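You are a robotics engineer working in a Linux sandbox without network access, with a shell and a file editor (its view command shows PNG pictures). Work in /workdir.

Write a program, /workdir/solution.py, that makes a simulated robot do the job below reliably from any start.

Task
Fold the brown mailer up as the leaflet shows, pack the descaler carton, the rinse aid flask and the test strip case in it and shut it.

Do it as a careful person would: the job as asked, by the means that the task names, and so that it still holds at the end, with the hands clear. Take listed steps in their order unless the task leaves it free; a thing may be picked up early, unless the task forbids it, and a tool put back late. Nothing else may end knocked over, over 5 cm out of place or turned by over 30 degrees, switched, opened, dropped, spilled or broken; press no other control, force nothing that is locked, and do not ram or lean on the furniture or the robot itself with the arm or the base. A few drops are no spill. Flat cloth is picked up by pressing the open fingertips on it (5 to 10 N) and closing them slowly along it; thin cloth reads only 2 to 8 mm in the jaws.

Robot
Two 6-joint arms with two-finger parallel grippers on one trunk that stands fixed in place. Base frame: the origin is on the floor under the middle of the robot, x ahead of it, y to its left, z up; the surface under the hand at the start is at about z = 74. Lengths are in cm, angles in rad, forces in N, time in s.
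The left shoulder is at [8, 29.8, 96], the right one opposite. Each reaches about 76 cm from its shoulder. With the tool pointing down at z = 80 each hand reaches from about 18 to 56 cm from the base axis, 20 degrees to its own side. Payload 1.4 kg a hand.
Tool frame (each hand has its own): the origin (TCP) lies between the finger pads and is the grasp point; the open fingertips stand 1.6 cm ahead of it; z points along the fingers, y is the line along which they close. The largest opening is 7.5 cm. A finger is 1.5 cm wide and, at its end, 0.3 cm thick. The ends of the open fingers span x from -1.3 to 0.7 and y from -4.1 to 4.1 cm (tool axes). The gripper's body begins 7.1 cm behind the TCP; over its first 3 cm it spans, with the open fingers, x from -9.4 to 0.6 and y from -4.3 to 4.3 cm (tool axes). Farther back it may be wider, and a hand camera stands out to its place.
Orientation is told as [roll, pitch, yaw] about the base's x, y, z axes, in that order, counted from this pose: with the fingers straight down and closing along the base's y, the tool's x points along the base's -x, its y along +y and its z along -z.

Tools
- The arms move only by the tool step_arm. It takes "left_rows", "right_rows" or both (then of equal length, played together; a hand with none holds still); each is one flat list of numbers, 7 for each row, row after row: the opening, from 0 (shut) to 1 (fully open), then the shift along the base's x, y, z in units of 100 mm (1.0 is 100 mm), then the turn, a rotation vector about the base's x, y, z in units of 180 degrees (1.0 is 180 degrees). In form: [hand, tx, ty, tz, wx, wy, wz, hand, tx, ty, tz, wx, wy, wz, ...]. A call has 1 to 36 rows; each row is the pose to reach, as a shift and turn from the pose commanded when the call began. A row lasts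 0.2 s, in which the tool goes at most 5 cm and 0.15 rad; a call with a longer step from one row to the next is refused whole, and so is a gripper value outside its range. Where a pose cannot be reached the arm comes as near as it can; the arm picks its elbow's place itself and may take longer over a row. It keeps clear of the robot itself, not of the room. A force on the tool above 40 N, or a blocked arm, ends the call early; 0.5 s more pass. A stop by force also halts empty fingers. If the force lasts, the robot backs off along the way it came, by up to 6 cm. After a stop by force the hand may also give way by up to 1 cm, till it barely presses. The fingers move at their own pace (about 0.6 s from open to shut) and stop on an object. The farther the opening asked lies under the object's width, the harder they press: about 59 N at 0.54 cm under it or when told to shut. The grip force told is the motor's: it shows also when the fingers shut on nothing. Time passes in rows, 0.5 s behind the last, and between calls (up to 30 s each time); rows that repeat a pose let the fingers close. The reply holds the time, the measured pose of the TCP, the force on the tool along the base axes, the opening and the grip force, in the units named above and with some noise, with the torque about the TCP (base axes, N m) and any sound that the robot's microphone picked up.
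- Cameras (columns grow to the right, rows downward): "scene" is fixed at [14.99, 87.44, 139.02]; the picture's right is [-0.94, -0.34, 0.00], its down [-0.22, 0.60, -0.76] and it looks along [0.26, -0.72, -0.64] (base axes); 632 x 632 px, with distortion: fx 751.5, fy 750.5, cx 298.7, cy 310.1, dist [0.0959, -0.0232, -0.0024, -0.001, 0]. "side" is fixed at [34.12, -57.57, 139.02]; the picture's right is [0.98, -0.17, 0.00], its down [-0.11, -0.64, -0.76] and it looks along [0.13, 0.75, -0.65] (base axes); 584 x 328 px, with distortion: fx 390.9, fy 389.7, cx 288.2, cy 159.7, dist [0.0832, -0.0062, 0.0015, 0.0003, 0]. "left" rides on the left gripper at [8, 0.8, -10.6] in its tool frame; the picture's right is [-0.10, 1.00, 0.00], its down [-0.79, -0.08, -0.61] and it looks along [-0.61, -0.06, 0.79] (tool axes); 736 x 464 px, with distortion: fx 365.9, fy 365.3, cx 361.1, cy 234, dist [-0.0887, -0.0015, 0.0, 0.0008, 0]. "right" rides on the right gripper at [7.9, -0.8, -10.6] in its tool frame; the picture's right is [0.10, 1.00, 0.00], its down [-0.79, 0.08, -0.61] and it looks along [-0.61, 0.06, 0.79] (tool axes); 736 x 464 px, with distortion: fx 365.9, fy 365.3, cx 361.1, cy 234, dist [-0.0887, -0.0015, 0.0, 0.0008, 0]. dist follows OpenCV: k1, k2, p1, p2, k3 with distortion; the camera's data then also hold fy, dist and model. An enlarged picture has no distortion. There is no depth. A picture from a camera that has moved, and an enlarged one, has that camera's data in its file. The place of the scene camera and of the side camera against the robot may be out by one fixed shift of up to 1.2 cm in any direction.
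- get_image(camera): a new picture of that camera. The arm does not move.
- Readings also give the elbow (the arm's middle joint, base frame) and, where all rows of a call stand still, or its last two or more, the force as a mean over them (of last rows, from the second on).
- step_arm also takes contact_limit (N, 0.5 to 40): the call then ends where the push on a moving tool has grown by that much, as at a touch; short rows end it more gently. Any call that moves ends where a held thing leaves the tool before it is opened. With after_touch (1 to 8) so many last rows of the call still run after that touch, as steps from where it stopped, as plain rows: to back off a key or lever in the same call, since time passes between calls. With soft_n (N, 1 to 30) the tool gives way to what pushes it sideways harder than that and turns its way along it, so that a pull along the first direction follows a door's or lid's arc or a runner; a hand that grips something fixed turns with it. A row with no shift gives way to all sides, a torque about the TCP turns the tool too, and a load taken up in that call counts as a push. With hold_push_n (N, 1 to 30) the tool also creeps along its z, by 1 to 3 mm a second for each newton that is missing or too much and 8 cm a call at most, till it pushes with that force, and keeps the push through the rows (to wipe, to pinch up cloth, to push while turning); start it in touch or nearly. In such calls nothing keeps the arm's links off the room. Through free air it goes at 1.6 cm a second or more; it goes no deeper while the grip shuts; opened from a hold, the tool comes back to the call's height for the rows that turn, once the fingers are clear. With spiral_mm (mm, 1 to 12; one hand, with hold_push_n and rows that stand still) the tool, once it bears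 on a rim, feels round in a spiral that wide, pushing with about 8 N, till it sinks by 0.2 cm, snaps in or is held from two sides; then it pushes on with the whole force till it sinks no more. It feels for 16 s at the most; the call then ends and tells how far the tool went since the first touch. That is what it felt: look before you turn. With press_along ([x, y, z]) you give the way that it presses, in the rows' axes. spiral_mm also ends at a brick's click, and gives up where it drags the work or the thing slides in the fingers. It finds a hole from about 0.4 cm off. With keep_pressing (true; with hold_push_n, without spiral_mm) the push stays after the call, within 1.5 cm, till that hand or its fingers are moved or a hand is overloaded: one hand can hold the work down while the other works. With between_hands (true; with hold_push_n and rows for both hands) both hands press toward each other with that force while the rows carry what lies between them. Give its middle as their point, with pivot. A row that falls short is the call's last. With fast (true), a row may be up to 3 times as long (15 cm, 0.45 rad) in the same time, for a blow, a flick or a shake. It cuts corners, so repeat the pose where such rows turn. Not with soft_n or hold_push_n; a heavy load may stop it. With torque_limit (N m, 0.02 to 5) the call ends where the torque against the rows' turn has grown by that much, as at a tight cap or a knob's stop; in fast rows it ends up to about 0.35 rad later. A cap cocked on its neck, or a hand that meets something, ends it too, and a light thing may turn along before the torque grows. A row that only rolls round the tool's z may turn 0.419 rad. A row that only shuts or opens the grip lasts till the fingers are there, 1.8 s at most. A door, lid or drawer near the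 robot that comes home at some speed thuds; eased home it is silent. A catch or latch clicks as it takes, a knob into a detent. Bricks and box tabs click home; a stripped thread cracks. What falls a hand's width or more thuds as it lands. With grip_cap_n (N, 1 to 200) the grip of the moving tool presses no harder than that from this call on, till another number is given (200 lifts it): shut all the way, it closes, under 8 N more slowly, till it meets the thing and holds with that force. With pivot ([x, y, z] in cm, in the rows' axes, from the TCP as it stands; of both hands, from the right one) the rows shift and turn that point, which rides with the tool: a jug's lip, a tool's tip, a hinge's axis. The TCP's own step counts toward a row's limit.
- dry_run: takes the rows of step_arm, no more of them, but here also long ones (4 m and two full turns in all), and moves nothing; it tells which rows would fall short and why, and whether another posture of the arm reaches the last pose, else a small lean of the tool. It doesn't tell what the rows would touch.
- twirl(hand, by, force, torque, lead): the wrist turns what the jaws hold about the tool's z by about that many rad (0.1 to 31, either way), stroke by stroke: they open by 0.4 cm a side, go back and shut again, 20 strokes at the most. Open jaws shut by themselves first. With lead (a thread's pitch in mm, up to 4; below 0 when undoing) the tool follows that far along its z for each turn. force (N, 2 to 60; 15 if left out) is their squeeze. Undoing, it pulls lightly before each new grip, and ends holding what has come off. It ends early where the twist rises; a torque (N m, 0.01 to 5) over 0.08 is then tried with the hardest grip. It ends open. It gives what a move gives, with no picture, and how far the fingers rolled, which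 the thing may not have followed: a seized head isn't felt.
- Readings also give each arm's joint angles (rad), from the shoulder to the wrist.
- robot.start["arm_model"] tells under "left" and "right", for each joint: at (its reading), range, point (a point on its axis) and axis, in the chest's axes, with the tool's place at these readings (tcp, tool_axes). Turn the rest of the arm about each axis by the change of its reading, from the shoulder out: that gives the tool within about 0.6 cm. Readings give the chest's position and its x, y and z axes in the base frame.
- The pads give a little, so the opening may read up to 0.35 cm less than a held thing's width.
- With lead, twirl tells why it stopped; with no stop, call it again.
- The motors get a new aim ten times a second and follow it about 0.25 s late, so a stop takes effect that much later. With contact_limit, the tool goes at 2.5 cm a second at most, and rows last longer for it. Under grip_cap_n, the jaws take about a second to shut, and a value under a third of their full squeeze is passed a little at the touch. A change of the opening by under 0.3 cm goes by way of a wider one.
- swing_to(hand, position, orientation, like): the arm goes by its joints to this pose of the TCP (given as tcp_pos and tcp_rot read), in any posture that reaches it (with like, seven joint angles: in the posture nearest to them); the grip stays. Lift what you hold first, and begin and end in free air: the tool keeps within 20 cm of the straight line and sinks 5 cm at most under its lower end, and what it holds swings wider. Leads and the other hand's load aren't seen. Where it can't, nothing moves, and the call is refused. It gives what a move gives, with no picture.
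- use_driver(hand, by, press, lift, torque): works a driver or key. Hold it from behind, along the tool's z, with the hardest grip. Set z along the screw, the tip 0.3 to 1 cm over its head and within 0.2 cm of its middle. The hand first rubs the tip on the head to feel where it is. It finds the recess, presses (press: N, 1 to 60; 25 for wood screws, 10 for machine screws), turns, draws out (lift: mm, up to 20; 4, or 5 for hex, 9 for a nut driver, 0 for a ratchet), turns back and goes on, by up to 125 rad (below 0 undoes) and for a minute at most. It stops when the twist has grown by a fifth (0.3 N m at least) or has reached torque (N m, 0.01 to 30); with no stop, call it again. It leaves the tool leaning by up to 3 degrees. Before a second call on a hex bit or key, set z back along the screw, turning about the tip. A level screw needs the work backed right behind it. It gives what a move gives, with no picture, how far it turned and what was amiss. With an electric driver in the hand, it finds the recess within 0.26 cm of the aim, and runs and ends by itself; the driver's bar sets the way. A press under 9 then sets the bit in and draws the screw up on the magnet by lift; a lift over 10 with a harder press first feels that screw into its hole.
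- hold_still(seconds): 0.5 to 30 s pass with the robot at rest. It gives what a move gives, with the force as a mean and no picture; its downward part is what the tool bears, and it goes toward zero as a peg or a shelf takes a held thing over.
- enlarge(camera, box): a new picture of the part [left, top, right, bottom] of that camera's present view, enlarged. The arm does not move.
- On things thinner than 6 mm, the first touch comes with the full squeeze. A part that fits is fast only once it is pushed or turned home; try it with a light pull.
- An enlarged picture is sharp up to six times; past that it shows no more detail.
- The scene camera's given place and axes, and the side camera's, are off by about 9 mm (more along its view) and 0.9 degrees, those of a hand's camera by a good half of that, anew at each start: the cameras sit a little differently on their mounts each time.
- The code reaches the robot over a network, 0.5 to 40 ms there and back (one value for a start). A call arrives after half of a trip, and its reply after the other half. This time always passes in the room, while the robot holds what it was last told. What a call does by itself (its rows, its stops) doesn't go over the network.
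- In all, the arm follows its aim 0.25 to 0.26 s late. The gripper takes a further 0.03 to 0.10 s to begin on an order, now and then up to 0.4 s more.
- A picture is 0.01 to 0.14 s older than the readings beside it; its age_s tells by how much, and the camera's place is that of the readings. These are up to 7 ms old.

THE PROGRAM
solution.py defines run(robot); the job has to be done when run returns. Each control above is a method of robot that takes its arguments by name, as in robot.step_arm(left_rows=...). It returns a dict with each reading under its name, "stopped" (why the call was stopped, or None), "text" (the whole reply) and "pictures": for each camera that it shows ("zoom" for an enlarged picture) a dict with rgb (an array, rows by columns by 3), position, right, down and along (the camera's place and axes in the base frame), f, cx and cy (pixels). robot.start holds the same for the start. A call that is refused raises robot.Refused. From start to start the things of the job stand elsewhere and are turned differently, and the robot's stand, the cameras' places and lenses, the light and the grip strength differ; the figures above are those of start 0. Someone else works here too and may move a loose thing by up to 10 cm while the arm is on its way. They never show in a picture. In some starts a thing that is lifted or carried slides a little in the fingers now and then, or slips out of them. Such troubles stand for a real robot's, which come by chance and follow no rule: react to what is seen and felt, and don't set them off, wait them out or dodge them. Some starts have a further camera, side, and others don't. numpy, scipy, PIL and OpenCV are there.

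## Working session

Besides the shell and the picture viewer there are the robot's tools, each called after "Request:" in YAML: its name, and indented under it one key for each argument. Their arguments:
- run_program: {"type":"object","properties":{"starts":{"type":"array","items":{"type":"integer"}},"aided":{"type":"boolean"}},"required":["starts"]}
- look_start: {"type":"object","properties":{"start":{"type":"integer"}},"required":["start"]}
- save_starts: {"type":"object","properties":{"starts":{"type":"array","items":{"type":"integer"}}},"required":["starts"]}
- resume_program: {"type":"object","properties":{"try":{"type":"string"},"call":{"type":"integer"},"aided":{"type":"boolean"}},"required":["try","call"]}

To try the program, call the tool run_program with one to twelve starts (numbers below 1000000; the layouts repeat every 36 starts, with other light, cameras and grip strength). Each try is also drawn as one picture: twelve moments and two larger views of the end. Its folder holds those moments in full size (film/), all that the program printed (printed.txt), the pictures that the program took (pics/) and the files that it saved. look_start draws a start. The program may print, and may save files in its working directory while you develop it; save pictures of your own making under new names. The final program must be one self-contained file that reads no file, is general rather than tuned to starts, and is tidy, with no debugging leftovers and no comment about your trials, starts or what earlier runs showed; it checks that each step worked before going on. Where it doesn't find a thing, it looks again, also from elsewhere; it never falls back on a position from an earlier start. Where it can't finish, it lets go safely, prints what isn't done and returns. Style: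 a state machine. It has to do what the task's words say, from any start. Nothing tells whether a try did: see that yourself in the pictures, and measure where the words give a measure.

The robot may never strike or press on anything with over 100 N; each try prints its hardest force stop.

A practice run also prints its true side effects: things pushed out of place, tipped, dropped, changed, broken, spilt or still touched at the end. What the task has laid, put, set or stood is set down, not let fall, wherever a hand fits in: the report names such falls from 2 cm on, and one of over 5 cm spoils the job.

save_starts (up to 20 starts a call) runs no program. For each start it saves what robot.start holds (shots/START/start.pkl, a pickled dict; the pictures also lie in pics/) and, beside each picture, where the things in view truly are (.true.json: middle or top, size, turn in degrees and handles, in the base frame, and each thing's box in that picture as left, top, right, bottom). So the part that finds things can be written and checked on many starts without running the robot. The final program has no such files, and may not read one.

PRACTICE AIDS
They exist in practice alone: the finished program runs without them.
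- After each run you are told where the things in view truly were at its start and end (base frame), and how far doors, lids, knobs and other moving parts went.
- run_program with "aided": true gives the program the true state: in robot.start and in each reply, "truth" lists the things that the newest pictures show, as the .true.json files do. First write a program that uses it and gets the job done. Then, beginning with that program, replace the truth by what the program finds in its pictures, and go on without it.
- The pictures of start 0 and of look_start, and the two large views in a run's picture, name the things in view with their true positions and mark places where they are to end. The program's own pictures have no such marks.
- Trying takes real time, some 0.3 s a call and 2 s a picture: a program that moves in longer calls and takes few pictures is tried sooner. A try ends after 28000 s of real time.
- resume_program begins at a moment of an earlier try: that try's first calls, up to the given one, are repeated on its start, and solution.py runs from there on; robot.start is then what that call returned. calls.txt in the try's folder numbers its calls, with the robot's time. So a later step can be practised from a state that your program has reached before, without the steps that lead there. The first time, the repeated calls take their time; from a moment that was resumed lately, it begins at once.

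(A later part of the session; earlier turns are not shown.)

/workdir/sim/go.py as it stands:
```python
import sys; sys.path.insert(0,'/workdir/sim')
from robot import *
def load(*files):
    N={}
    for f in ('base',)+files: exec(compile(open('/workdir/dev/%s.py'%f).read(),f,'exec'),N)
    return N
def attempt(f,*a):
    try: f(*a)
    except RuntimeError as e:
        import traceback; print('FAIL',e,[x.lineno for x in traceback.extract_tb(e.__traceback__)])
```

```bash
cd /workdir; cat sim/robot.py; cat sim/model.py; cat sim/t9.py; cat dev/tap.py dev/mk.py
```

```text
import sys,os; sys.path.insert(0,os.path.dirname(__file__))
import numpy as np, mujoco, cv2, pickle, copy
from model import *
import importlib.util
K={}; exec(open('/workdir/dev/base.py').read(),K)
ik,fk,jac,rot,rvec,to_rpy,LO,HI=[K[n] for n in 'ik fk jac rot rvec to_rpy LO HI'.split()]
HANDS=('left','right'); KP=np.array([80,80,80,10,10,10.])
class Refused(Exception): pass
class Sim:
    Refused=Refused
    def __init__(s,c=(40,0),yaw=-90,items={},edge=22,seed=None,err=0,stiff=1,**kw):
        s.m=mujoco.MjModel.from_xml_string(xml(c,yaw,items,edge,**kw)); s.d=mujoco.MjData(s.m); m=s.m; s.items=list(items)
        s.names=[n for n in PAN if n!='base']; s.jid=np.array([m.joint(n.replace(' ','_')).id for n in s.names]); s.ja=m.jnt_qposadr[s.jid]
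        m.jnt_stiffness[s.jid]*=stiff
        s.rest=np.zeros(len(s.jid)); s.ref=s.rest.copy(); s.exc=s.rest+10.6*D; s.Mp=m.jnt_stiffness[s.jid]*0.8
        s.qa={h:np.array([m.joint(h+str(i)).qposadr[0] for i in range(6)]) for h in HANDS}; s.ca={h:m.actuator(h+'0').id for h in HANDS}
        rng=np.random.default_rng(seed); s.off={h:err*rng.normal(size=6)*np.array([.25,.25,.25,.4,.4,2])*D for h in HANDS}
        s.cmd={}; s.g={h:1. for h in HANDS}; s.gnow={h:1. for h in HANDS}; s.qt={}
        for h,p in (('left',(29,27,100)),('right',(29,-27,100))):
            s.cmd[h]=(np.array(p,float),K['DOWN']); q=ik(h,*s.cmd[h]); s.d.qpos[s.qa[h]]=q+s.off[h]; s.qt[h]=q; s.d.ctrl[s.ca[h]:s.ca[h]+7]=[*(q+s.off[h]),0.0375]
            for k in (1,-1): s.d.joint('%s_f%d'%(h,k)).qpos=0.0375
        s.frames=[]; s.hits={}; s.sounds=[]; s.calls=0; s.maxf=0; s.every=0; s.tnext=0
        mujoco.mj_forward(m,s.d); s.start=s.reply(None); s.start['pictures']={}
    def set_angles(s,a):
        for n,v in a.items():
            v,r=v if isinstance(v,tuple) else (v,v); i=s.names.index(n); s.d.qpos[s.ja[i]]=v*D; s.rest[i]=s.ref[i]=r*D; s.exc[i]=max(abs(r)/0.595,10.6)*D
        s.m.qpos_spring[s.ja]=s.rest; mujoco.mj_forward(s.m,s.d); s.start=s.reply(None); s.start['pictures']={}
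    def crease(s,dt):
        q=s.d.qpos[s.ja]; r=s.rest; up=q>r
        neg=np.minimum(s.ref,0); s.exc=np.maximum(s.exc,np.where(up,q-neg,-q)); s.m.jnt_stiffness[s.jid]=s.Mp/(0.47*s.exc+5*D)
        a=neg+0.53*(q-neg-np.where(neg<0,2.5,10)*D); b=np.minimum(neg+0.595*(q-neg),q-7*D)
        rn=np.where(up,np.maximum(r,np.minimum(a,q)),r); rn=np.where(up&(rn<b),rn+(b-rn)*dt/5.5,rn)
        s.ref=np.where((rn>r)&(s.ref>=0),rn,s.ref)
        top=np.maximum(s.ref,0); lo=top-0.53*np.maximum(top-q-np.where(s.ref>10*D,2.5,9)*D,0)
        s.rest=np.where(~up,np.minimum(rn,lo),rn); s.ref=np.where((s.rest<-12*D)&(s.rest<s.ref),s.rest,s.ref); s.m.qpos_spring[s.ja]=s.rest
        for k in HANDS:
            e=s.m.equality(k+'_latch').id
            if not s.d.eq_active[e] and np.linalg.norm(s.d.site(k+'_a').xpos-s.d.site(k+'_b').xpos)<0.002: s.d.eq_active[e]=1; s.sounds.append('click')
    def q(s,h): return s.d.qpos[s.qa[h]]-s.off[h]
    def wrench(s,h):
        tau=s.d.actuator_force[s.ca[h]:s.ca[h]+6]-s.m.dof_damping[s.qa[h]]*s.d.qvel[s.qa[h]]; J=jac(h,s.q(h)); J[:3]/=100
        return -np.linalg.lstsq(J.T,tau,rcond=1e-3)[0]
    def advance(s,T,q1=None):
        n=int(round(T/0.01)); q0=dict(s.qt)
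        for i in range(n):
            for h in HANDS:
                if q1 and h in q1: s.qt[h]=q0[h]+(q1[h]-q0[h])*(i+1)/n
                c=s.d.ctrl[s.ca[h]:s.ca[h]+6]; c+=(s.qt[h]+s.off[h]-c)*0.08
                s.gnow[h]+=np.clip(s.g[h]-s.gnow[h],-1/60,1/60); s.d.ctrl[s.ca[h]+6]=max(0.0004,0.0375*s.gnow[h])
            mujoco.mj_step(s.m,s.d,5); s.crease(0.01)
        s.note()
        if s.every and s.d.time>=s.tnext: s.tnext=s.d.time+s.every; s.snap()
    def note(s):
        f=np.zeros(6)
        for i,c in enumerate(s.d.contact):
            a,b=s.m.geom(c.geom1).name,s.m.geom(c.geom2).name
            ra,rb=[x.split('_')[-1].rstrip('-1') in ('mid','tail','plate','cam','stalk','cyl','j4','j5','fore','upper','tip') for x in (a,b)]
            if not(ra or rb): continue
            if rb and not ra: a,b=b,a
            mujoco.mj_contactForce(s.m,s.d,i,f)
            if f[0]>0.1 and (ra and rb or 'tip' not in a):
                e=s.hits.setdefault((a,b),[s.d.time,s.d.time,0]); e[1]=s.d.time; e[2]=max(e[2],f[0])
    def report(s):
        if s.hits: print('   hits:','; '.join('%s/%s t%.0f-%.0f %.1fN'%(*k,*v) for k,v in s.hits.items()))
        s.hits={}
    def truth(s):
        b=s.d.body('base'); R=b.xmat.reshape(3,3)
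        out=[dict(name='brown mailer',centre=[round(float(x),1) for x in b.xpos*100],yaw=round(float(np.arctan2(R[1,0],R[0,0])/D)),tilt=round(float(np.arccos(min(1,R[2,2]))/D)))]
        out+=[dict(name='brown mailer '+n,now=round(float(s.d.qpos[a]/D),1)) for n,a in zip(s.names,s.ja)]
        for n in s.items:
            b=s.d.body(n.replace(' ','_')); R=b.xmat.reshape(3,3); out.append(dict(name=n,centre=[round(float(x),1) for x in b.xpos*100],yaw=round(float(np.arctan2(R[1,0],R[0,0])/D)),tilt=round(float(np.arccos(min(1,R[2,2]))/D))))
        return out
    def reply(s,stopped,text=''):
        r=dict(t=round(s.d.time,1),stopped=stopped,text=text+''.join('\nsound: '+x for x in s.sounds),truth=s.truth(),pictures={}); s.sounds=[]; r['text']='t:'+r['text']
        for h in HANDS:
            q=s.q(h); p,R=fk(h,q); w=s.wrench(h)
            r.update({h+'_tcp_pos':list(p.round(2)),h+'_tcp_rot':list(to_rpy(R).round(3)),h+'_force':list(w[:3].round(1)),h+'_torque':list(w[3:].round(2)),h+'_joint angles':list(np.insert(q,2,0).round(3)),
              h+'_gripper_width':round(float(200*s.d.joint(h+'_f1').qpos[0]),2),h+'_gripper_force':round(max(0,float(-s.d.actuator_force[s.ca[h]+6]/2)),1)})
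        return r
    def step_arm(s,left_rows=None,right_rows=None,grip_cap_n=None,**kw):
        rows={h:np.reshape(r,(-1,7)) for h,r in (('left',left_rows),('right',right_rows)) if r is not None}; c0=dict(s.cmd); s.calls+=1; stopped=None; text=''
        for h,r in rows.items():
            if len(r)>36: raise Refused('rows')
            d=np.diff(np.vstack([np.zeros(7),r]),axis=0)
            if np.linalg.norm(d[:,1:4],axis=1).max()>0.5: raise Refused('step too long')
            Rs=[np.eye(3)]+[rot(x[4:]*np.pi) for x in r]
            if max(np.linalg.norm(rvec(b@a.T)) for a,b in zip(Rs,Rs[1:]))>0.151: raise Refused('turn too long')
            if grip_cap_n: s.m.actuator_forcerange[s.ca[h]+6]=(-2*min(59,grip_cap_n),118)
        for i in range(len(next(iter(rows.values())))):
            q1={}
            for h,r in rows.items():
                s.cmd[h]=(c0[h][0]+10*r[i,1:4],rot(r[i,4:]*np.pi)@c0[h][1]); s.g[h]=r[i,0]; q=ik(h,*s.cmd[h])
                if q is None or (q<LO-1e-3).any() or (q>HI+1e-3).any(): text='\nrow out of reach'
                else: q1[h]=q
            s.advance(0.2,q1)
            f=max(np.linalg.norm(s.wrench(h)[:3]) for h in rows); s.maxf=max(s.maxf,f)
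            if f>40: stopped='force'; text='\nforce stop'
            if text:
                for h in rows: s.qt[h]=s.q(h); s.cmd[h]=fk(h,s.qt[h])
                break
        s.advance(0.5)
        return s.reply(stopped,text)
    def hold_still(s,seconds):
        for i in range(int(np.ceil(seconds/0.5))): s.advance(0.5)
        return s.reply(None)
    def get_image(s,camera): return dict(truth=s.truth(),pictures={camera:None})
    def snap(s,tag=''): s.frames.append((s.d.geom_xpos.copy(),s.d.geom_xmat.copy(),'%s t%.1f'%(tag,s.d.time),s.d.body('base').xpos.copy(),s.d.body('base').xmat.copy()))
    def save(s): return pickle.dumps({k:v for k,v in s.__dict__.items() if k not in('frames','faces')})
    def load(s,b): s.__dict__.update(pickle.loads(b)); s.frames=[]
    def hulls(s):
        m=s.m; s.faces=[]
        for i in range(m.ngeom):
            t=m.geom_type[i]; z=m.geom_size[i]
            if t==7: a=m.mesh_vertadr[m.geom_dataid[i]]; v=m.mesh_vert[a:a+m.mesh_vertnum[m.geom_dataid[i]]].astype(float)
            elif t==6: v=np.array([[a,b,c] for a in(-1,1) for b in(-1,1) for c in(-1,1)])*z
            else: v=np.array([[z[0]*np.cos(a),z[0]*np.sin(a),c*z[1]] for a in np.arange(10)*np.pi/5 for c in(-1,1)])
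            H=ConvexHull(v); F=[]
            for e in np.unique(H.equations.round(4),axis=0):
                p=v[abs(v@e[:3]+e[3])<1.5e-4]
                if len(p)<3: continue
                c=p.mean(0); u=p[0]-c; w=np.cross(e[:3],u); F.append((p[np.argsort(np.arctan2((p-c)@w,(p-c)@u))],e[:3]))
            s.faces.append(F)
    def draw(s,fr,az,el,span=44,W=400,H=300,at=(0,0,8),yaw=None):
        """orthographic; az=0 looks from the box's front"""
        if not hasattr(s,'faces'): s.hulls()
        X,M,tag,bp,bm=fr; y=np.arctan2(bm[3],bm[0]) if yaw is None else yaw*D; B=rot([0,0,y]); c=np.array([bp[0],bp[1],.74])+B@np.array(at)/100
        R=rot([0,0,y+az*D])@rot([-el*D,0,0]); E=np.c_[R[:,0],-R[:,2],R[:,1]]; k=W/span*100
        im=np.full((H,W,3),235,np.uint8); Z=np.full((H,W),9.,np.float32); U,Vv=np.meshgrid(np.arange(W,dtype=np.float32),np.arange(H,dtype=np.float32))
        for i,F in enumerate(s.faces):
            G=M[i].reshape(3,3)
            if s.m.geom(i).name.endswith(('upper','fore','table')): continue
            for p,n in F:
                n=E.T@G@n
                if n[2]>-0.02: continue
                q=(p@G.T+X[i]-c)@E; uv=q[:,:2]*k+(W/2,H/2); a=np.maximum(np.floor(uv.min(0)).astype(int),0); b=np.minimum(np.ceil(uv.max(0)).astype(int)+1,(W,H))
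                if (b<=a).any(): continue
                mk=np.zeros((b[1]-a[1],b[0]-a[0]),np.uint8); P=((uv-a)*16).round().astype(np.int32); cv2.fillConvexPoly(mk,P,1,8,4); cv2.polylines(mk,[P],True,2,1,8,4)
                sl=np.s_[a[1]:b[1],a[0]:b[0]]; z=np.clip(q[0,2]-(n[0]*(U[sl]-uv[0,0])+n[1]*(Vv[sl]-uv[0,1]))/k/n[2],q[:,2].min(),q[:,2].max())
                ok=(mk>0)&(z<Z[sl]+2e-4); Z[sl][ok]=z[ok]; col=s.m.geom_rgba[i,2::-1]*255*(0.75+0.45*(n@[-.35,-.6,-.7]))
                im[sl][ok]=np.clip(col,0,255); im[sl][ok&(mk==2)]=np.clip(col*0.55,0,255)
        cv2.putText(im,tag,(3,13),0,0.45,(0,0,200),1); return im
    def film(s,out,views=((25,30),),cols=4,n=None,**kw):
        fr=s.frames
        if n and len(fr)>n: fr=[fr[int(round(i))] for i in np.linspace(0,len(fr)-1,n)]
        ims=[s.draw(f,*v,**kw) for f in fr for v in views]; ims+=[ims[0]*0]*(-len(ims)%cols)
        cv2.imwrite(out,np.vstack([np.hstack(ims[i:i+cols]) for i in range(0,len(ims),cols)]))
"""own offline model of the cell (design aid only)"""
import numpy as np, mujoco
from scipy.spatial import ConvexHull
from scipy.spatial.transform import Rotation as Ro
D=np.pi/180
T=0.15
def mir(p): return [(-x,y) for x,y in p]
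def flip(p): return [(x,-y) for x,y in p]
def sym(p): return p+mir(p)[::-1]
EAR=[(9.49,5.68),(14.2,5.68),(14.62,6.08),(14.62,10.5),(12.1,11.95),(9.49,12.18)]
WING=[(8.72,12.57),(9.9,12.7),(11.0,13.1),(12.9,14.6),(14.7,16.85),(14.72,19.9),(8.72,22.05)]
# name: parent, pivot(x,y), axis(x,y), outline, crease length
PAN={'base':(None,(0,0),None,sym([(9.82,-5.39),(9.82,5.39)]),0),
 'front wall':('base',(0,-5.39),(-1,0),sym([(9.49,-12.3),(9.49,-5.39)]),19),
 'back wall':('base',(0,5.39),(1,0),sym([(9.49,5.39),(9.49,12.3)]),19),
 'lid':('back wall',(0,12.3),(1,0),sym([(8.72,12.3),(8.72,22.76)]),17.4),
 'tuck flap':('lid',(0,22.76),(1,0),sym([(8.35,22.76),(8.35,26.6),(7.6,28.3),(5.9,29.0)]),16.7)}
for nm,s in (('right',1),('left',-1)):
    f=(lambda p:p) if s>0 else mir
    PAN[nm+' front ear']=('front wall',(s*9.49,0),(0,-s),f(flip(EAR)),6.4)
    PAN[nm+' back ear']=('back wall',(s*9.49,0),(0,-s),f(EAR),6.4)
    PAN[nm+' lid wing']=('lid',(s*8.72,0),(0,-s),f(WING),9.5)
    PAN[nm+' outer wall']=('base',(s*9.82,0),(0,-s),f([(9.82,-5.5),(16.73,-5.5),(16.73,5.5),(9.82,5.5)]),10.8)
    PAN[nm+' wall top']=(nm+' outer wall',(s*16.73,0),(0,-s),f([(16.73,-5.13),(17.41,-5.13),(17.41,5.13),(16.73,5.13)]),10.3)
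    PAN[nm+' inner wall']=(nm+' wall top',(s*17.41,0),(0,-s),f([(17.41,-5.13),(24.12,-4.82),(24.12,4.82),(17.41,5.13)]),10.3)
ITEMS={'descaler carton':((8.5,5,1.8),0.05,'.9 .4 .1 1'),'rinse aid flask':((9.1,4.6,2),0.06,'.1 .25 .8 1'),'test strip case':((7.6,4.4,1.6),0.03,'.05 .55 .5 1')}
V=lambda a:' '.join('%.6g'%x for x in np.ravel(a))
C=lambda *a:V(np.array(a,float)/100)
TIP=[(0.6,0,1.6),(-0.6,0,1.6),(0.6,0.3,1.6),(-0.6,0.3,1.6),(-1.75,0,0.3),(-1.75,0.35,0.3),(0.6,0,-1.15),(0.6,0.88,-1.15),(-1,0.88,-1.15),(-3.05,0,-1.15),(-3.05,0.45,-1.15)]
MID=[(0.6,0,-1.15),(0.6,0.88,-1.15),(-1,0.88,-1.15),(-3.05,0,-1.15),(-3.05,0.45,-1.15),(-4.9,0,-3.2),(-4.9,0.7,-3.2),(0.6,2.85,-5.3),(-2,2.85,-5.3),(0.6,0,-6.8),(0.6,2.6,-6.8),(-5,0,-6.8),(-5,2,-6.8)]
TAIL=[(-4.9,0,-3.2),(-4.9,0.7,-3.2),(-6.35,0,-4.2),(-9.5,0,-5.25),(-9.5,0.8,-5.25),(-9.5,0,-6.8),(-9.5,1,-6.8),(-4.9,0,-6.8),(-4.9,2,-6.8)]
def xml(c,yaw,items,edge=22,mu_f=0.55,mu_c=0.5):
    asset=[]; 
    def panel(n):
        par,pv,ax,out,L=PAN[n]; p0=PAN[par][1] if par else (0,0); k=n.replace(' ','_')
        asset.append('<mesh name="%s" vertex="%s"/>'%(k,C(*[(x-pv[0],y-pv[1],z) for x,y in out for z in (-T,T)])))
        s='<body name="%s" '%k
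        if par: s+='pos="%s"><joint name="%s" axis="%d %d 0" range="%d %d" damping="%g" armature="1e-4" stiffness="%g" solreflimit="0.004 1" solimplimit="0.99 0.999 0.001"/>'%(C(pv[0]-p0[0],pv[1]-p0[1],0),k,*ax,-140,172,L*3e-4,L*0.02)
        else: s+='pos="%s" euler="0 0 %g"><joint name="base" type="free" armature="0.0005" damping="0.001"/>'%(C(c[0],c[1],74.15),yaw)
        s+='<geom name="%s" type="mesh" mesh="%s" density="170" friction="%g" rgba=".76 .6 .4 1"/>'%(k,k,mu_c)
        return s+''.join(panel(m) for m in PAN if PAN[m][0]==n)+'</body>'
    blank=panel('base'); arms=''; act=''; eq=''
    for i,(nm,P) in enumerate((('tip',TIP),('mid',MID),('tail',TAIL))):
        for s in (1,-1): asset.append('<mesh name="%s%d" vertex="%s"/>'%(nm,s,C(*[(x,s*y,z) for x,y,z in P])))
    for h,sg,ct,ca in (('left',1,2,5),('right',-1,4,3)):
        g='priority="1" solimp="0.97 0.998 0.0004" contype="%d" conaffinity="%d" rgba="%s" friction="%g"'%(ct,ca,'.25 .25 .3 1' if sg>0 else '.32 .25 .25 1',mu_f)
        J=lambda i,ax,fr,kd:'<joint name="%s%d" axis="%s" frictionloss="%g" damping="%g" armature="0.03" solreffriction="0.004 1" solimpfriction="0.999 0.9999 0.001"/>'%(h,i,V(ax),fr,kd)
        I=lambda m:'<inertial pos="0 0 0" mass="%g" diaginertia="%s"/>'%(m,V([m*2e-3]*3))
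        fing=''.join('<body name="%s_f%d" gravcomp="1"><joint name="%s_f%d" type="slide" axis="0 %d 0" range="0 0.0375" damping="60" armature="0.5"/>%s%s</body>'%(h,s,h,s,s,I(0.05),''.join('<geom name="%s_%s%d" type="mesh" mesh="%s%d" condim="4" %s/>'%(h,n,s,n,s,g) for n in ('tip','mid','tail'))) for s in (1,-1))
        arms+=f'''<body pos="{C(6,30*sg,96)}" gravcomp="1">{J(0,(0,0,-sg),.35,5)}{I(.5)}
<body pos="{C(2,0,0)}" gravcomp="1">{J(1,(0,1,0),1.8,5)}{I(1)}<geom name="{h}_upper" type="capsule" fromto="{C(0,0,0,0,0,26.4)}" size=".035" {g}/>
<body pos="{C(0,0,26.4)}" gravcomp="1">{J(2,(0,1,0),1.26,5)}{I(1)}<geom name="{h}_fore" type="capsule" fromto="{C(-6,0,5,-6,0,24.5)}" size=".032" {g}/>
<body pos="{C(-6,0,24.5)}" gravcomp="1">{J(3,(0,1,0),.16,1.5)}{I(.5)}<geom name="{h}_j4" type="cylinder" fromto="{C(0,-3.5,0,0,3.5,0)}" size=".031" {g}/>
<body pos="{C(0,0,7.4)}" euler="0 180 0" gravcomp="1"><geom name="{h}_j5" type="cylinder" fromto="{C(2,0,0,7.5,0,0)}" size=".029" {g}/>{I(.3)}
<body euler="{-sg*90} 0 0" gravcomp="1">{J(4,(sg,0,0),.1,1.5)}{I(.3)}
<body euler="0 180 0" gravcomp="1">{J(5,(0,0,-sg),.1,1.5)}{I(.4)}<geom name="{h}_cyl" type="cylinder" fromto="{C(0,0,-3,0,0,8)}" size=".0295" {g}/>
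<body name="{h}_tcp" pos="{C(4.4,0,16.63)}" gravcomp="1">{I(.1)}<geom name="{h}_plate" type="box" pos="{C(-4.4,0,-7.85)}" size="{C(5,4.3,.75)}" {g}/>
<geom name="{h}_cam" type="box" pos="{C(8.7,.8*sg,-11.5)}" euler="0 -37.6 0" size="{C(1.2,1.2,1.2)}" {g}/><geom name="{h}_stalk" type="capsule" fromto="{C(-2,0,-13,7.5,.8*sg,-13)}" size=".009" {g}/>{fing}</body></body></body></body></body></body></body></body>'''
        for i,k in enumerate((80,80,80,10,10,10)): act+='<position name="%s%d" joint="%s%d" kp="%g" forcerange="-28 28"/>'%(h,i,h,i,k)
        act+='<position name="%s_g" joint="%s_f1" kp="80000" forcerange="-90 118"/>'%(h,h)
        eq+='<joint joint1="%s_f1" joint2="%s_f-1" solref="0.004 1" solimp="0.99 0.999 0.001"/>'%(h,h)
    its=''.join('<body name="%s" pos="%s" euler="0 0 %g"><freejoint/><geom name="%s" type="box" size="%s" mass="%g" friction="0.5" rgba="%s"/></body>'%(n.replace(' ','_'),C(x,y,74+ITEMS[n][0][2]/2),a,n.replace(' ','_'),C(*np.array(ITEMS[n][0])/2),ITEMS[n][1],ITEMS[n][2]) for n,(x,y,a) in items.items())
    ex=''.join('<exclude body1="%s_outer_wall" body2="%s_inner_wall"/>'%(s,s) for s in ('left','right'))
    ex+=''.join('<exclude body1="%s_%s" body2="%s"/>'%(s,a,b) for s in ('left','right') for a,b in (('inner_wall','base'),))
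    for s in ('left','right'):
        k=1 if s=='right' else -1
        eq+='<connect name="%s_latch" site1="%s_a" site2="%s_b" active="false" solref="0.01 1"/>'%(s,s,s)
        blank=blank.replace('<geom name="%s_inner_wall"'%s,'<site name="%s_a" pos="%s"/><geom name="%s_inner_wall"'%(s,C(k*6.8,0,0),s)).replace('<geom name="base"','<site name="%s_b" pos="%s"/><geom name="base"'%(s,C(k*9.14,0,0.11)))
    return f'''<mujoco><compiler angle="degree"/><option timestep="0.002" integrator="implicitfast" cone="elliptic" impratio="20"><flag multiccd="enable"/></option>
<default><geom solref="0.008 1.2" solimp="0.98 0.995 0.001" conaffinity="7"/></default><asset>{''.join(asset)}</asset>
<worldbody><geom name="look" type="box" contype="0" conaffinity="0" pos="{C(edge+40,0,72)}" size="{C(40,70,2)}" rgba=".45 .46 .48 1"/><geom name="table" type="plane" pos="0 0 .74" size="1 1 1" friction="{mu_c}"/>{arms}{blank}{its}</worldbody>
<contact>{ex}</contact><equality>{eq}</equality><actuator>{act}</actuator></mujoco>'''
from go import *
import time
N=load('p5','f1',*sys.argv[1:]); N['checkpoint']=lambda *a:0
def built(c=(39.6,0),yaw=-90,**k):
    import model; model.ITEMS['descaler carton']=((8.5,5,1.8),0.15,'.9 .4 .1 1'); S=Sim(c,yaw,{'descaler carton':(c[0],c[1],yaw)},**k); a={'front wall':(86,84),'back wall':(90,86),'lid':-83,'right lid wing':95,'left lid wing':102}
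    for h in HANDS: a.update({h+' front ear':90,h+' back ear':90,h+' outer wall':(90,53),h+' wall top':(90,58),h+' inner wall':(90,65)})
    S.d.body('descaler_carton'); S.d.qpos[S.m.jnt_qposadr[S.m.body('descaler_carton').jntadr[0]]+2]+=0.0032
    S.set_angles(a); S.d.eq_active[[S.m.equality(h+'_latch').id for h in HANDS]]=1; return S
S=built(); t=time.time(); s=N['Job'](S); s.note(); attempt(N['work'],s); print(time.time()-t); S.film('view/s.png',views=((-80,12),),cols=6,n=30,W=260,H=220,span=42,at=(0,2,11))
class Tap:
    """dev: counts calls, saves and restores checkpoints"""
    def __init__(s,robot): s._r=robot; s.n=0; s.start=robot.start; s.Refused=robot.Refused
    def __getattr__(s,k):
        f=getattr(s._r,k)
        def call(**kw): s.n+=1; return f(**kw)
        return call
def checkpoint(s,name):
    if not isinstance(s.robot,Tap): return
    G={k:v for k,v in s.G.__dict__.items() if k not in('robot','r','log','truth')}; J={k:v for k,v in s.__dict__.items() if k not in('robot','G','F')}
    pickle.dump(dict(n=s.robot.n,t=s.G.r['t'],G=G,J=J,F=(s.F.c,s.F.yaw),name=name),open('cp_%s.pkl'%name,'wb'))
def begin(robot):
    import base64
    s=Job(Tap(robot))
    if STATE:
        d=pickle.loads(base64.b64decode(STATE)); s.G.__dict__.update(d['G']); s.__dict__.update(d['J']); s.robot.n+=d['n']; s.F=Frame(*d['F'])
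        print('resumed',d['name'],d['t'],s.G.r['t'])
    else: s.G.off={'left':A(-0.49,-0.5,0.67,-0.31,-0.21,-0.12)*D,'right':A(-0.6,-0.52,0.48,-0.13,-0.97,0.41)*D}
    return s
import sys,glob,base64,pickle
src=''.join(open('/workdir/dev/%s.py'%f).read() for f in sys.argv[1].split()+['tap']); st=''
if len(sys.argv)>2:
    f,=glob.glob('/workdir/runs/%s*/cp_%s.pkl'%(sys.argv[2],sys.argv[3])); b=open(f,'rb').read(); st=base64.b64encode(b).decode(); d=pickle.loads(b)
    print(f.split('/')[-2],'call',d['n'],'t',d['t'],[l for l in open(f.rsplit('/',1)[0]+'/calls.txt') if l.startswith('%d '%d['n'])])
open('/workdir/solution.py','w').write(src+'STATE=%r\n'%st)
```

```bash
cd /workdir; for f in e32 e33 e34; do echo "#### $f"; cat dev/$f.py | cut -c1-330; done; head -20 dev/e28.py | cut -c1-300; ls runs | tail -5; ls runs/056*; cat runs/056*/calls.txt | head -5
```

```text
#### e32
def edge_grip(k,L,K,width,r=4.2,back=0,Mt=0,ML=0):
    a=L+K; u=np.clip((-20-a)/66,0,1); P=lid_point(L,K,r,out=0)+k*(7.9+back)*X
    R=Rx(a)@Rz(-k*22*u)@aim(*slant(k,75+32*u,0,90)); f=(Mt-ML)/0.1046*way(Y,L); m=np.cross((lid_point(L,0,0,out=0)-P)/100,f)*A(1,0,0)+Mt*X
    return P,R,width/7.5,A(*f,*m)
def vee(L,K,lean,width,r=4.2,Mt=0,ML=0,off=0,x=2.5,pinch=0):
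    P=lid_point(L,K,r,out=0.3+off)+x*X; N=Mt/(r/100); T=(ML*100-N*(r+10.46*cs(K)))/(10.46*sn(K)); f=-N*way(Y,L+K)+T*way(Y,90+L+K)
    return W(P,-way(Y,90+lean),-X,width/7.5,f*(1-pinch)-5*pinch*Z,-Y)
def reach_lid(L,K,lean,r=4.2):
    P=lid_point(L,K,r); n=way(Y,L); return (0.15-(P-LH)@n)/(way(Y,lean)@n)
def twist(s,k,L0):
    h=HAND[k]; first=edge_grip(k,L0,0,4.5,back=4.5)
    s.over(h,raised(first,3),84); s.move(h,[first,edge_grip(k,L0,0,4.5),edge_grip(k,L0,0,2)],hold=1,free=True); brief(s,'astride',h)
    s.move(h,[edge_grip(k,L0+3,0,0)],hold=2); brief(s,'gripped',h)
    for L,K,Mt,ML in ((-78,25,.1,.04),(-70,55,.2,.08),(-55,80,.27,.15),(-38,88,.28,.22)):
        s.move(h,[edge_grip(k,L,K,0,Mt=Mt,ML=ML)],step=1); brief(s,'tw %d %d'%(L,K),h); s.G.trim(h,0.5)
    s.wait(5); checkpoint(s,'twisted')
    for L,K,Mt,ML in ((-20,70,.1,.28),(-3,55,0,.28),(-35,52,0,0)):
        s.move(h,[edge_grip(k,L,K,0,Mt=Mt,ML=ML)],step=1); brief(s,'tw %d %d'%(L,K),h)
    s.G.bias[h][:]=0; s.move(h,[edge_grip(k,-35,52,2.5),edge_grip(k,-35,52,2.5),edge_grip(k,-35,52,2.5,back=5)]); p,R=s.G.des[h]; s.G.go(h,p+5*Z); brief(s,'free',h); checkpoint(s,'creased')
def tuck_in(s,k):
    h=HAND[k]; o=OTHER[h]; p,R=s.G.des[h]; s.G.travel(h,A(42,-28,100),aim(A(sn(22),0,-cs(22)),Y)); s.look('all'); L,K=s.ang['lid'],s.ang['tuck flap']
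    first=vee(L,K,26,3,off=3); s.over(h,raised(first,4),90); s.move(h,[raised(first,4),first],free=True,hold=1); s.G.settle(h); brief(s,'behind',h)
    for L,K,lean,wd,Mt,ML in ((-38,66,22,4,.06,.03),(-33,80,17,5,.14,.05),(-28,90,12,6,.2,.08),(-10,92,5,7,.2,.18),(10,92,-2,7,.2,.27),(25,92,-6,7,.2,.28),(35,92,-8,7,.22,.28)):
        s.move(h,[vee(L,K,lean,wd,Mt=Mt,ML=ML)],step=1); brief(s,'v %d %d'%(L,K),h); s.G.trim(h,0.6)
        if L==-28: s.let_go(o); p,R=s.G.des[o]; s.G.go(o,p+A(0,10,3)); brief(s,'alone',h); checkpoint(s,'alone')
    for L,K,lean in ((36,94,-6),(37,102,-2),(38,112,3),(46,113,10),(54,113,17),(62,110,22),(68,107,25)):
        wd=reach_lid(L,K,lean); s.move(h,[vee(L,K,lean,wd-0.2,Mt=.27,ML=.28,pinch=min(1,(K-85)/20))],step=1,hold=1); brief(s,'p %d %d %.1f'%(L,K,wd),h); s.G.trim(h,0.5)
    checkpoint(s,'entered')
def work(s):
    if s.sim: s.park('left'); s.park('right'); corner(s,-1)
    else: s.look('all')
    o='left'; g=s.held[o]['leave'][0]; s.carry(o,g,(36.5,-5),-100); s.move(o,[loaded(g,-6*Z)]); s.look('all'); checkpoint(s,'moved')
    twist(s,1,s.ang.get('lid',-86)); tuck_in(s,1)
#### e33
def stop(k,off=0,F=0,out=0):
    return W(A(k*(2.5+out),6.3+off,3.9+0.55*out),-way(k*X,30),Y,5/7.5,-F*Y)
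def hook(L,K,lean,width,r,N=0,T=0,x=-1,off=0):
    f=-N*way(Y,L+K)+T*way(Y,90+L+K); return W(lid_point(L,K,r,out=0.3+off)+x*X,-way(Y,90+lean),-X,width/7.5,f,-Y)
def where(s,h):
    p,R=s.G.pose(h); F=truth_frame(s.G.r) if 'mailer' in things(s.G.r) else s.F; g=s.G.r[h+'_gripper_width']; L,K=s.ang['lid'],s.ang['tuck flap']
    t=min((F.R.T@(p+R@A(0,k*g/2,1.6)-F.c) for k in (1,-1)),key=lambda v:v[1])-lid_point(L,K,0,out=0); print('      r %.1f off %.1f'%(t@way(Y,90+L+K),t@way(Y,L+K)),'left e',np.round(s.F.R.T@s.G.err('left')[0],1),np.round(s.F.R.T@s.G.force('left')))
def tuck_in(s,k):
    h=HAND[k]; o=OTHER[h]; p,R=s.G.des[h]; s.G.travel(h,A(42,-28,100),aim(A(sn(22),0,-cs(22)),Y)); s.look('all'); L,K=s.ang['lid'],s.ang['tuck flap']
    first=hook(L,K,28,3,5,off=2.5,x=2); s.over(h,raised(first,3),90); s.move(h,[raised(first,3),first],free=True,hold=1); s.G.settle(h); brief(s,'behind',h)
    for L,K,lean,wd,N,T,x in ((-46,62,24,4,0.5,0,2),(-38,70,20,4,1.3,0,2),(-33,80,16,5,2.4,-0.5,2),(-30,90,12,6,3.2,-0.5,2)):
        s.move(h,[hook(L,K,lean,wd,5.1,N,T,x)],step=1); brief(s,'v %d %d'%(L,K),h); where(s,h); s.G.trim(h,0.6)
    s.G.sync(o); p,R=s.G.des[o]; up=s.F.V(0,-1.5,4.5); s.G.play(**{o:[(p,R,0.33),(p,R,0.33),(p+up,R,0.33),(p+up+s.F.V(-k*9,3,2),R,0.5)]},step=1.5); s.held.pop(o); brief(s,'alone',h); s.look(); checkpoint(s,'alone')
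    for L,K,lean,N,T in ((-15,92,8,3.5,0),(5,94,3,3.6,0.7)):
        s.move(h,[hook(L,K,lean,7,5,N,T,2)],step=1); brief(s,'v %d %d'%(L,K),h); where(s,h); s.G.trim(h,0.6)
    s.look(); s.move(o,[W(A(-k*19,4,11),-way(-k*X,60),Y,5/7.5,lean=10),stop(-k,2,0,10),stop(-k,2),stop(-k,0.2)],free=True); s.G.settle(o); brief(s,'stop',o); checkpoint(s,'stop')
    sweep(s,k)
def sweep(s,k):
    h=HAND[k]; o=OTHER[h]
    for L,K,lean,N,T,F in ((12,105,3,5,1.5,0),(20,114,3,7,2.5,0),(30,114,5,7,2.5,1),(40,114,9,7,2.5,2.5),(48,114,13,7,2.5,3.5),(55,114,17,7,2.5,4),(62,113,21,7,2.5,4)):
        s.G.play(step=1,**{h:world(s.F,[hook(L,K,lean,7,5,N,T,2)]),o:world(s.F,[stop(-k,0,F)])}); brief(s,'s %d %d'%(L,K),h); where(s,h); s.G.trim(h,0.4)
    checkpoint(s,'entered')
def work(s):
    if s.sim:
        s.park('left'); s.park('right'); corner(s,-1); o='left'; g=s.held[o]['leave'][0]; s.carry(o,g,(36.5,-5),-100); s.move(o,[loaded(g,-6*Z)]); s.look('all'); twist(s,1,-86)
    tuck_in(s,1)
#### e34
def heel(L,lean,width,F,u=5,x=2,off=0): return W(lid_point(L,0,0,u,0.15+off)+x*X,-way(Y,90+lean),-X,width/7.5,-F*Z,Y)
def work(s):
    h='right'; o='left'; s.look('all'); s.G.bias[h][:]=0
    s.move(h,[heel(73,14,6.5,4)],step=0.7); brief(s,'heel',h); s.move(h,[heel(78,2,7.5,7)],step=0.7); brief(s,'off',h)
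    s.move(o,[stop(-1,1.5,0,0),stop(-1,2,0,10)]); brief(s,'clear',h); s.look()
    for L,F in ((84,10),(90,13),(90,20)): s.move(h,[heel(L,0,7.5,F)],step=0.5); brief(s,'down %d'%F,h)
    checkpoint(s,'shut'); s.wait(10); brief(s,'held',h)
    for off in (0,0.5,1,2,4,8): s.move(h,[heel(90,0,7.5,0,off=off)],step=1); brief(s,'up %.1f'%off,h)
    s.park(h); s.park(o); s.look('all'); brief(s,'shut',h); s.wait(20); s.look('all'); brief(s,'later',h)
LH=A(0,5.39,7.06)
def lid_point(L,K=0,r=0,u=10.46,out=0.15):
    return LH+u*way(Y,90+L)+r*way(Y,90+L+K)-out*way(Y,180+L+K)
def brief(s,tag,h):
    if not s.sim: s.G.zoom('side',s.F.P(0,1,10),14); s.G.r['truth']=s.G.truth
    r=s.G.r; s.note(); a=s.ang; m=things(r).get('mailer',{})
    print('%-9s t%.0f'%(tag,r['t']),m.get('centre'),m.get('yaw'),m.get('tilt'),' '.join('%s%.0f'%(n,a.get(k,-999)) for n,k in (('L','lid'),('K','tuck flap'),('FW','front wall'),('lw','left lid wing'),('rw','right lid wing'))),'e',np.round(s.F.R.T@s.G.err(h)[0],1),'F',np.round(s.F.R.T@s.G.force(h)))
    if s.sim: s.robot.snap(tag); s.robot.hits={k:v for k,v in s.robot.hits.items() if not ('_mid' in k[0] and k[1].endswith(('inner_wall','outer_wall','tuck_flap')))}; s.robot.report()
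def corner(s,k,lean=35):
    h=HAND[k]; g=W(A(k*9.48,-1.5,4.6),-Z,Y,0,lean=lean)
    s.over(h,raised(g,6,0.4),87); s.move(h,[raised(g,6,0.4),opened(g,0.4)],hold=1,free=True); s.G.settle(h); s.move(h,[g],hold=3); s.move(h,[loaded(g,-4*Z)]); brief(s,'corner',h); s.look()
    up=(g[0]+A(0,-1.5,4.5),g[1],0.25,g[3]); s.held[h]=dict(leave=[g,opened(g,0.25),opened(g,0.25),up,(up[0]+A(k*9,0,2),up[1],0.3,g[3])])
def slant(k,tilt,rho,spin):
    z=Rx(rho)@-way(k*X,90-tilt); return z,Y*cs(spin)+way(k*X,180-tilt)*sn(spin)
def astride(k,L,K,width,F=0,C=0,back=0,tilt=68,M=0):
    """jaws either side of the tuck's side edge"""
    a=L+K; u=np.clip((-20-a)/66,0,1); P=lid_point(L,K,2.6,out=0)+k*(7.7+back)*X
    R=Rx(a)@Rz(-k*22*u)@aim(*slant(k,75+32*u,0,90)); f=-F*way(Y,L)-C*way(Y,90+L)
    return P,R,width/7.5,A(*f,*(M*X))
def tip_on(k,L,K,r,x,tilt,rho,spin,F=0,ft=0,off=0):
052_start20
053_start20
054_start20
055_start20
056_start20
calls.txt
cp_shut.pkl
film
film.png
pics
printed.txt
solution.py
1 0.8 s step_arm
2 2.1 s step_arm
3 2.8 s step_arm
4 4.5 s step_arm
5 9.4 s step_arm
```

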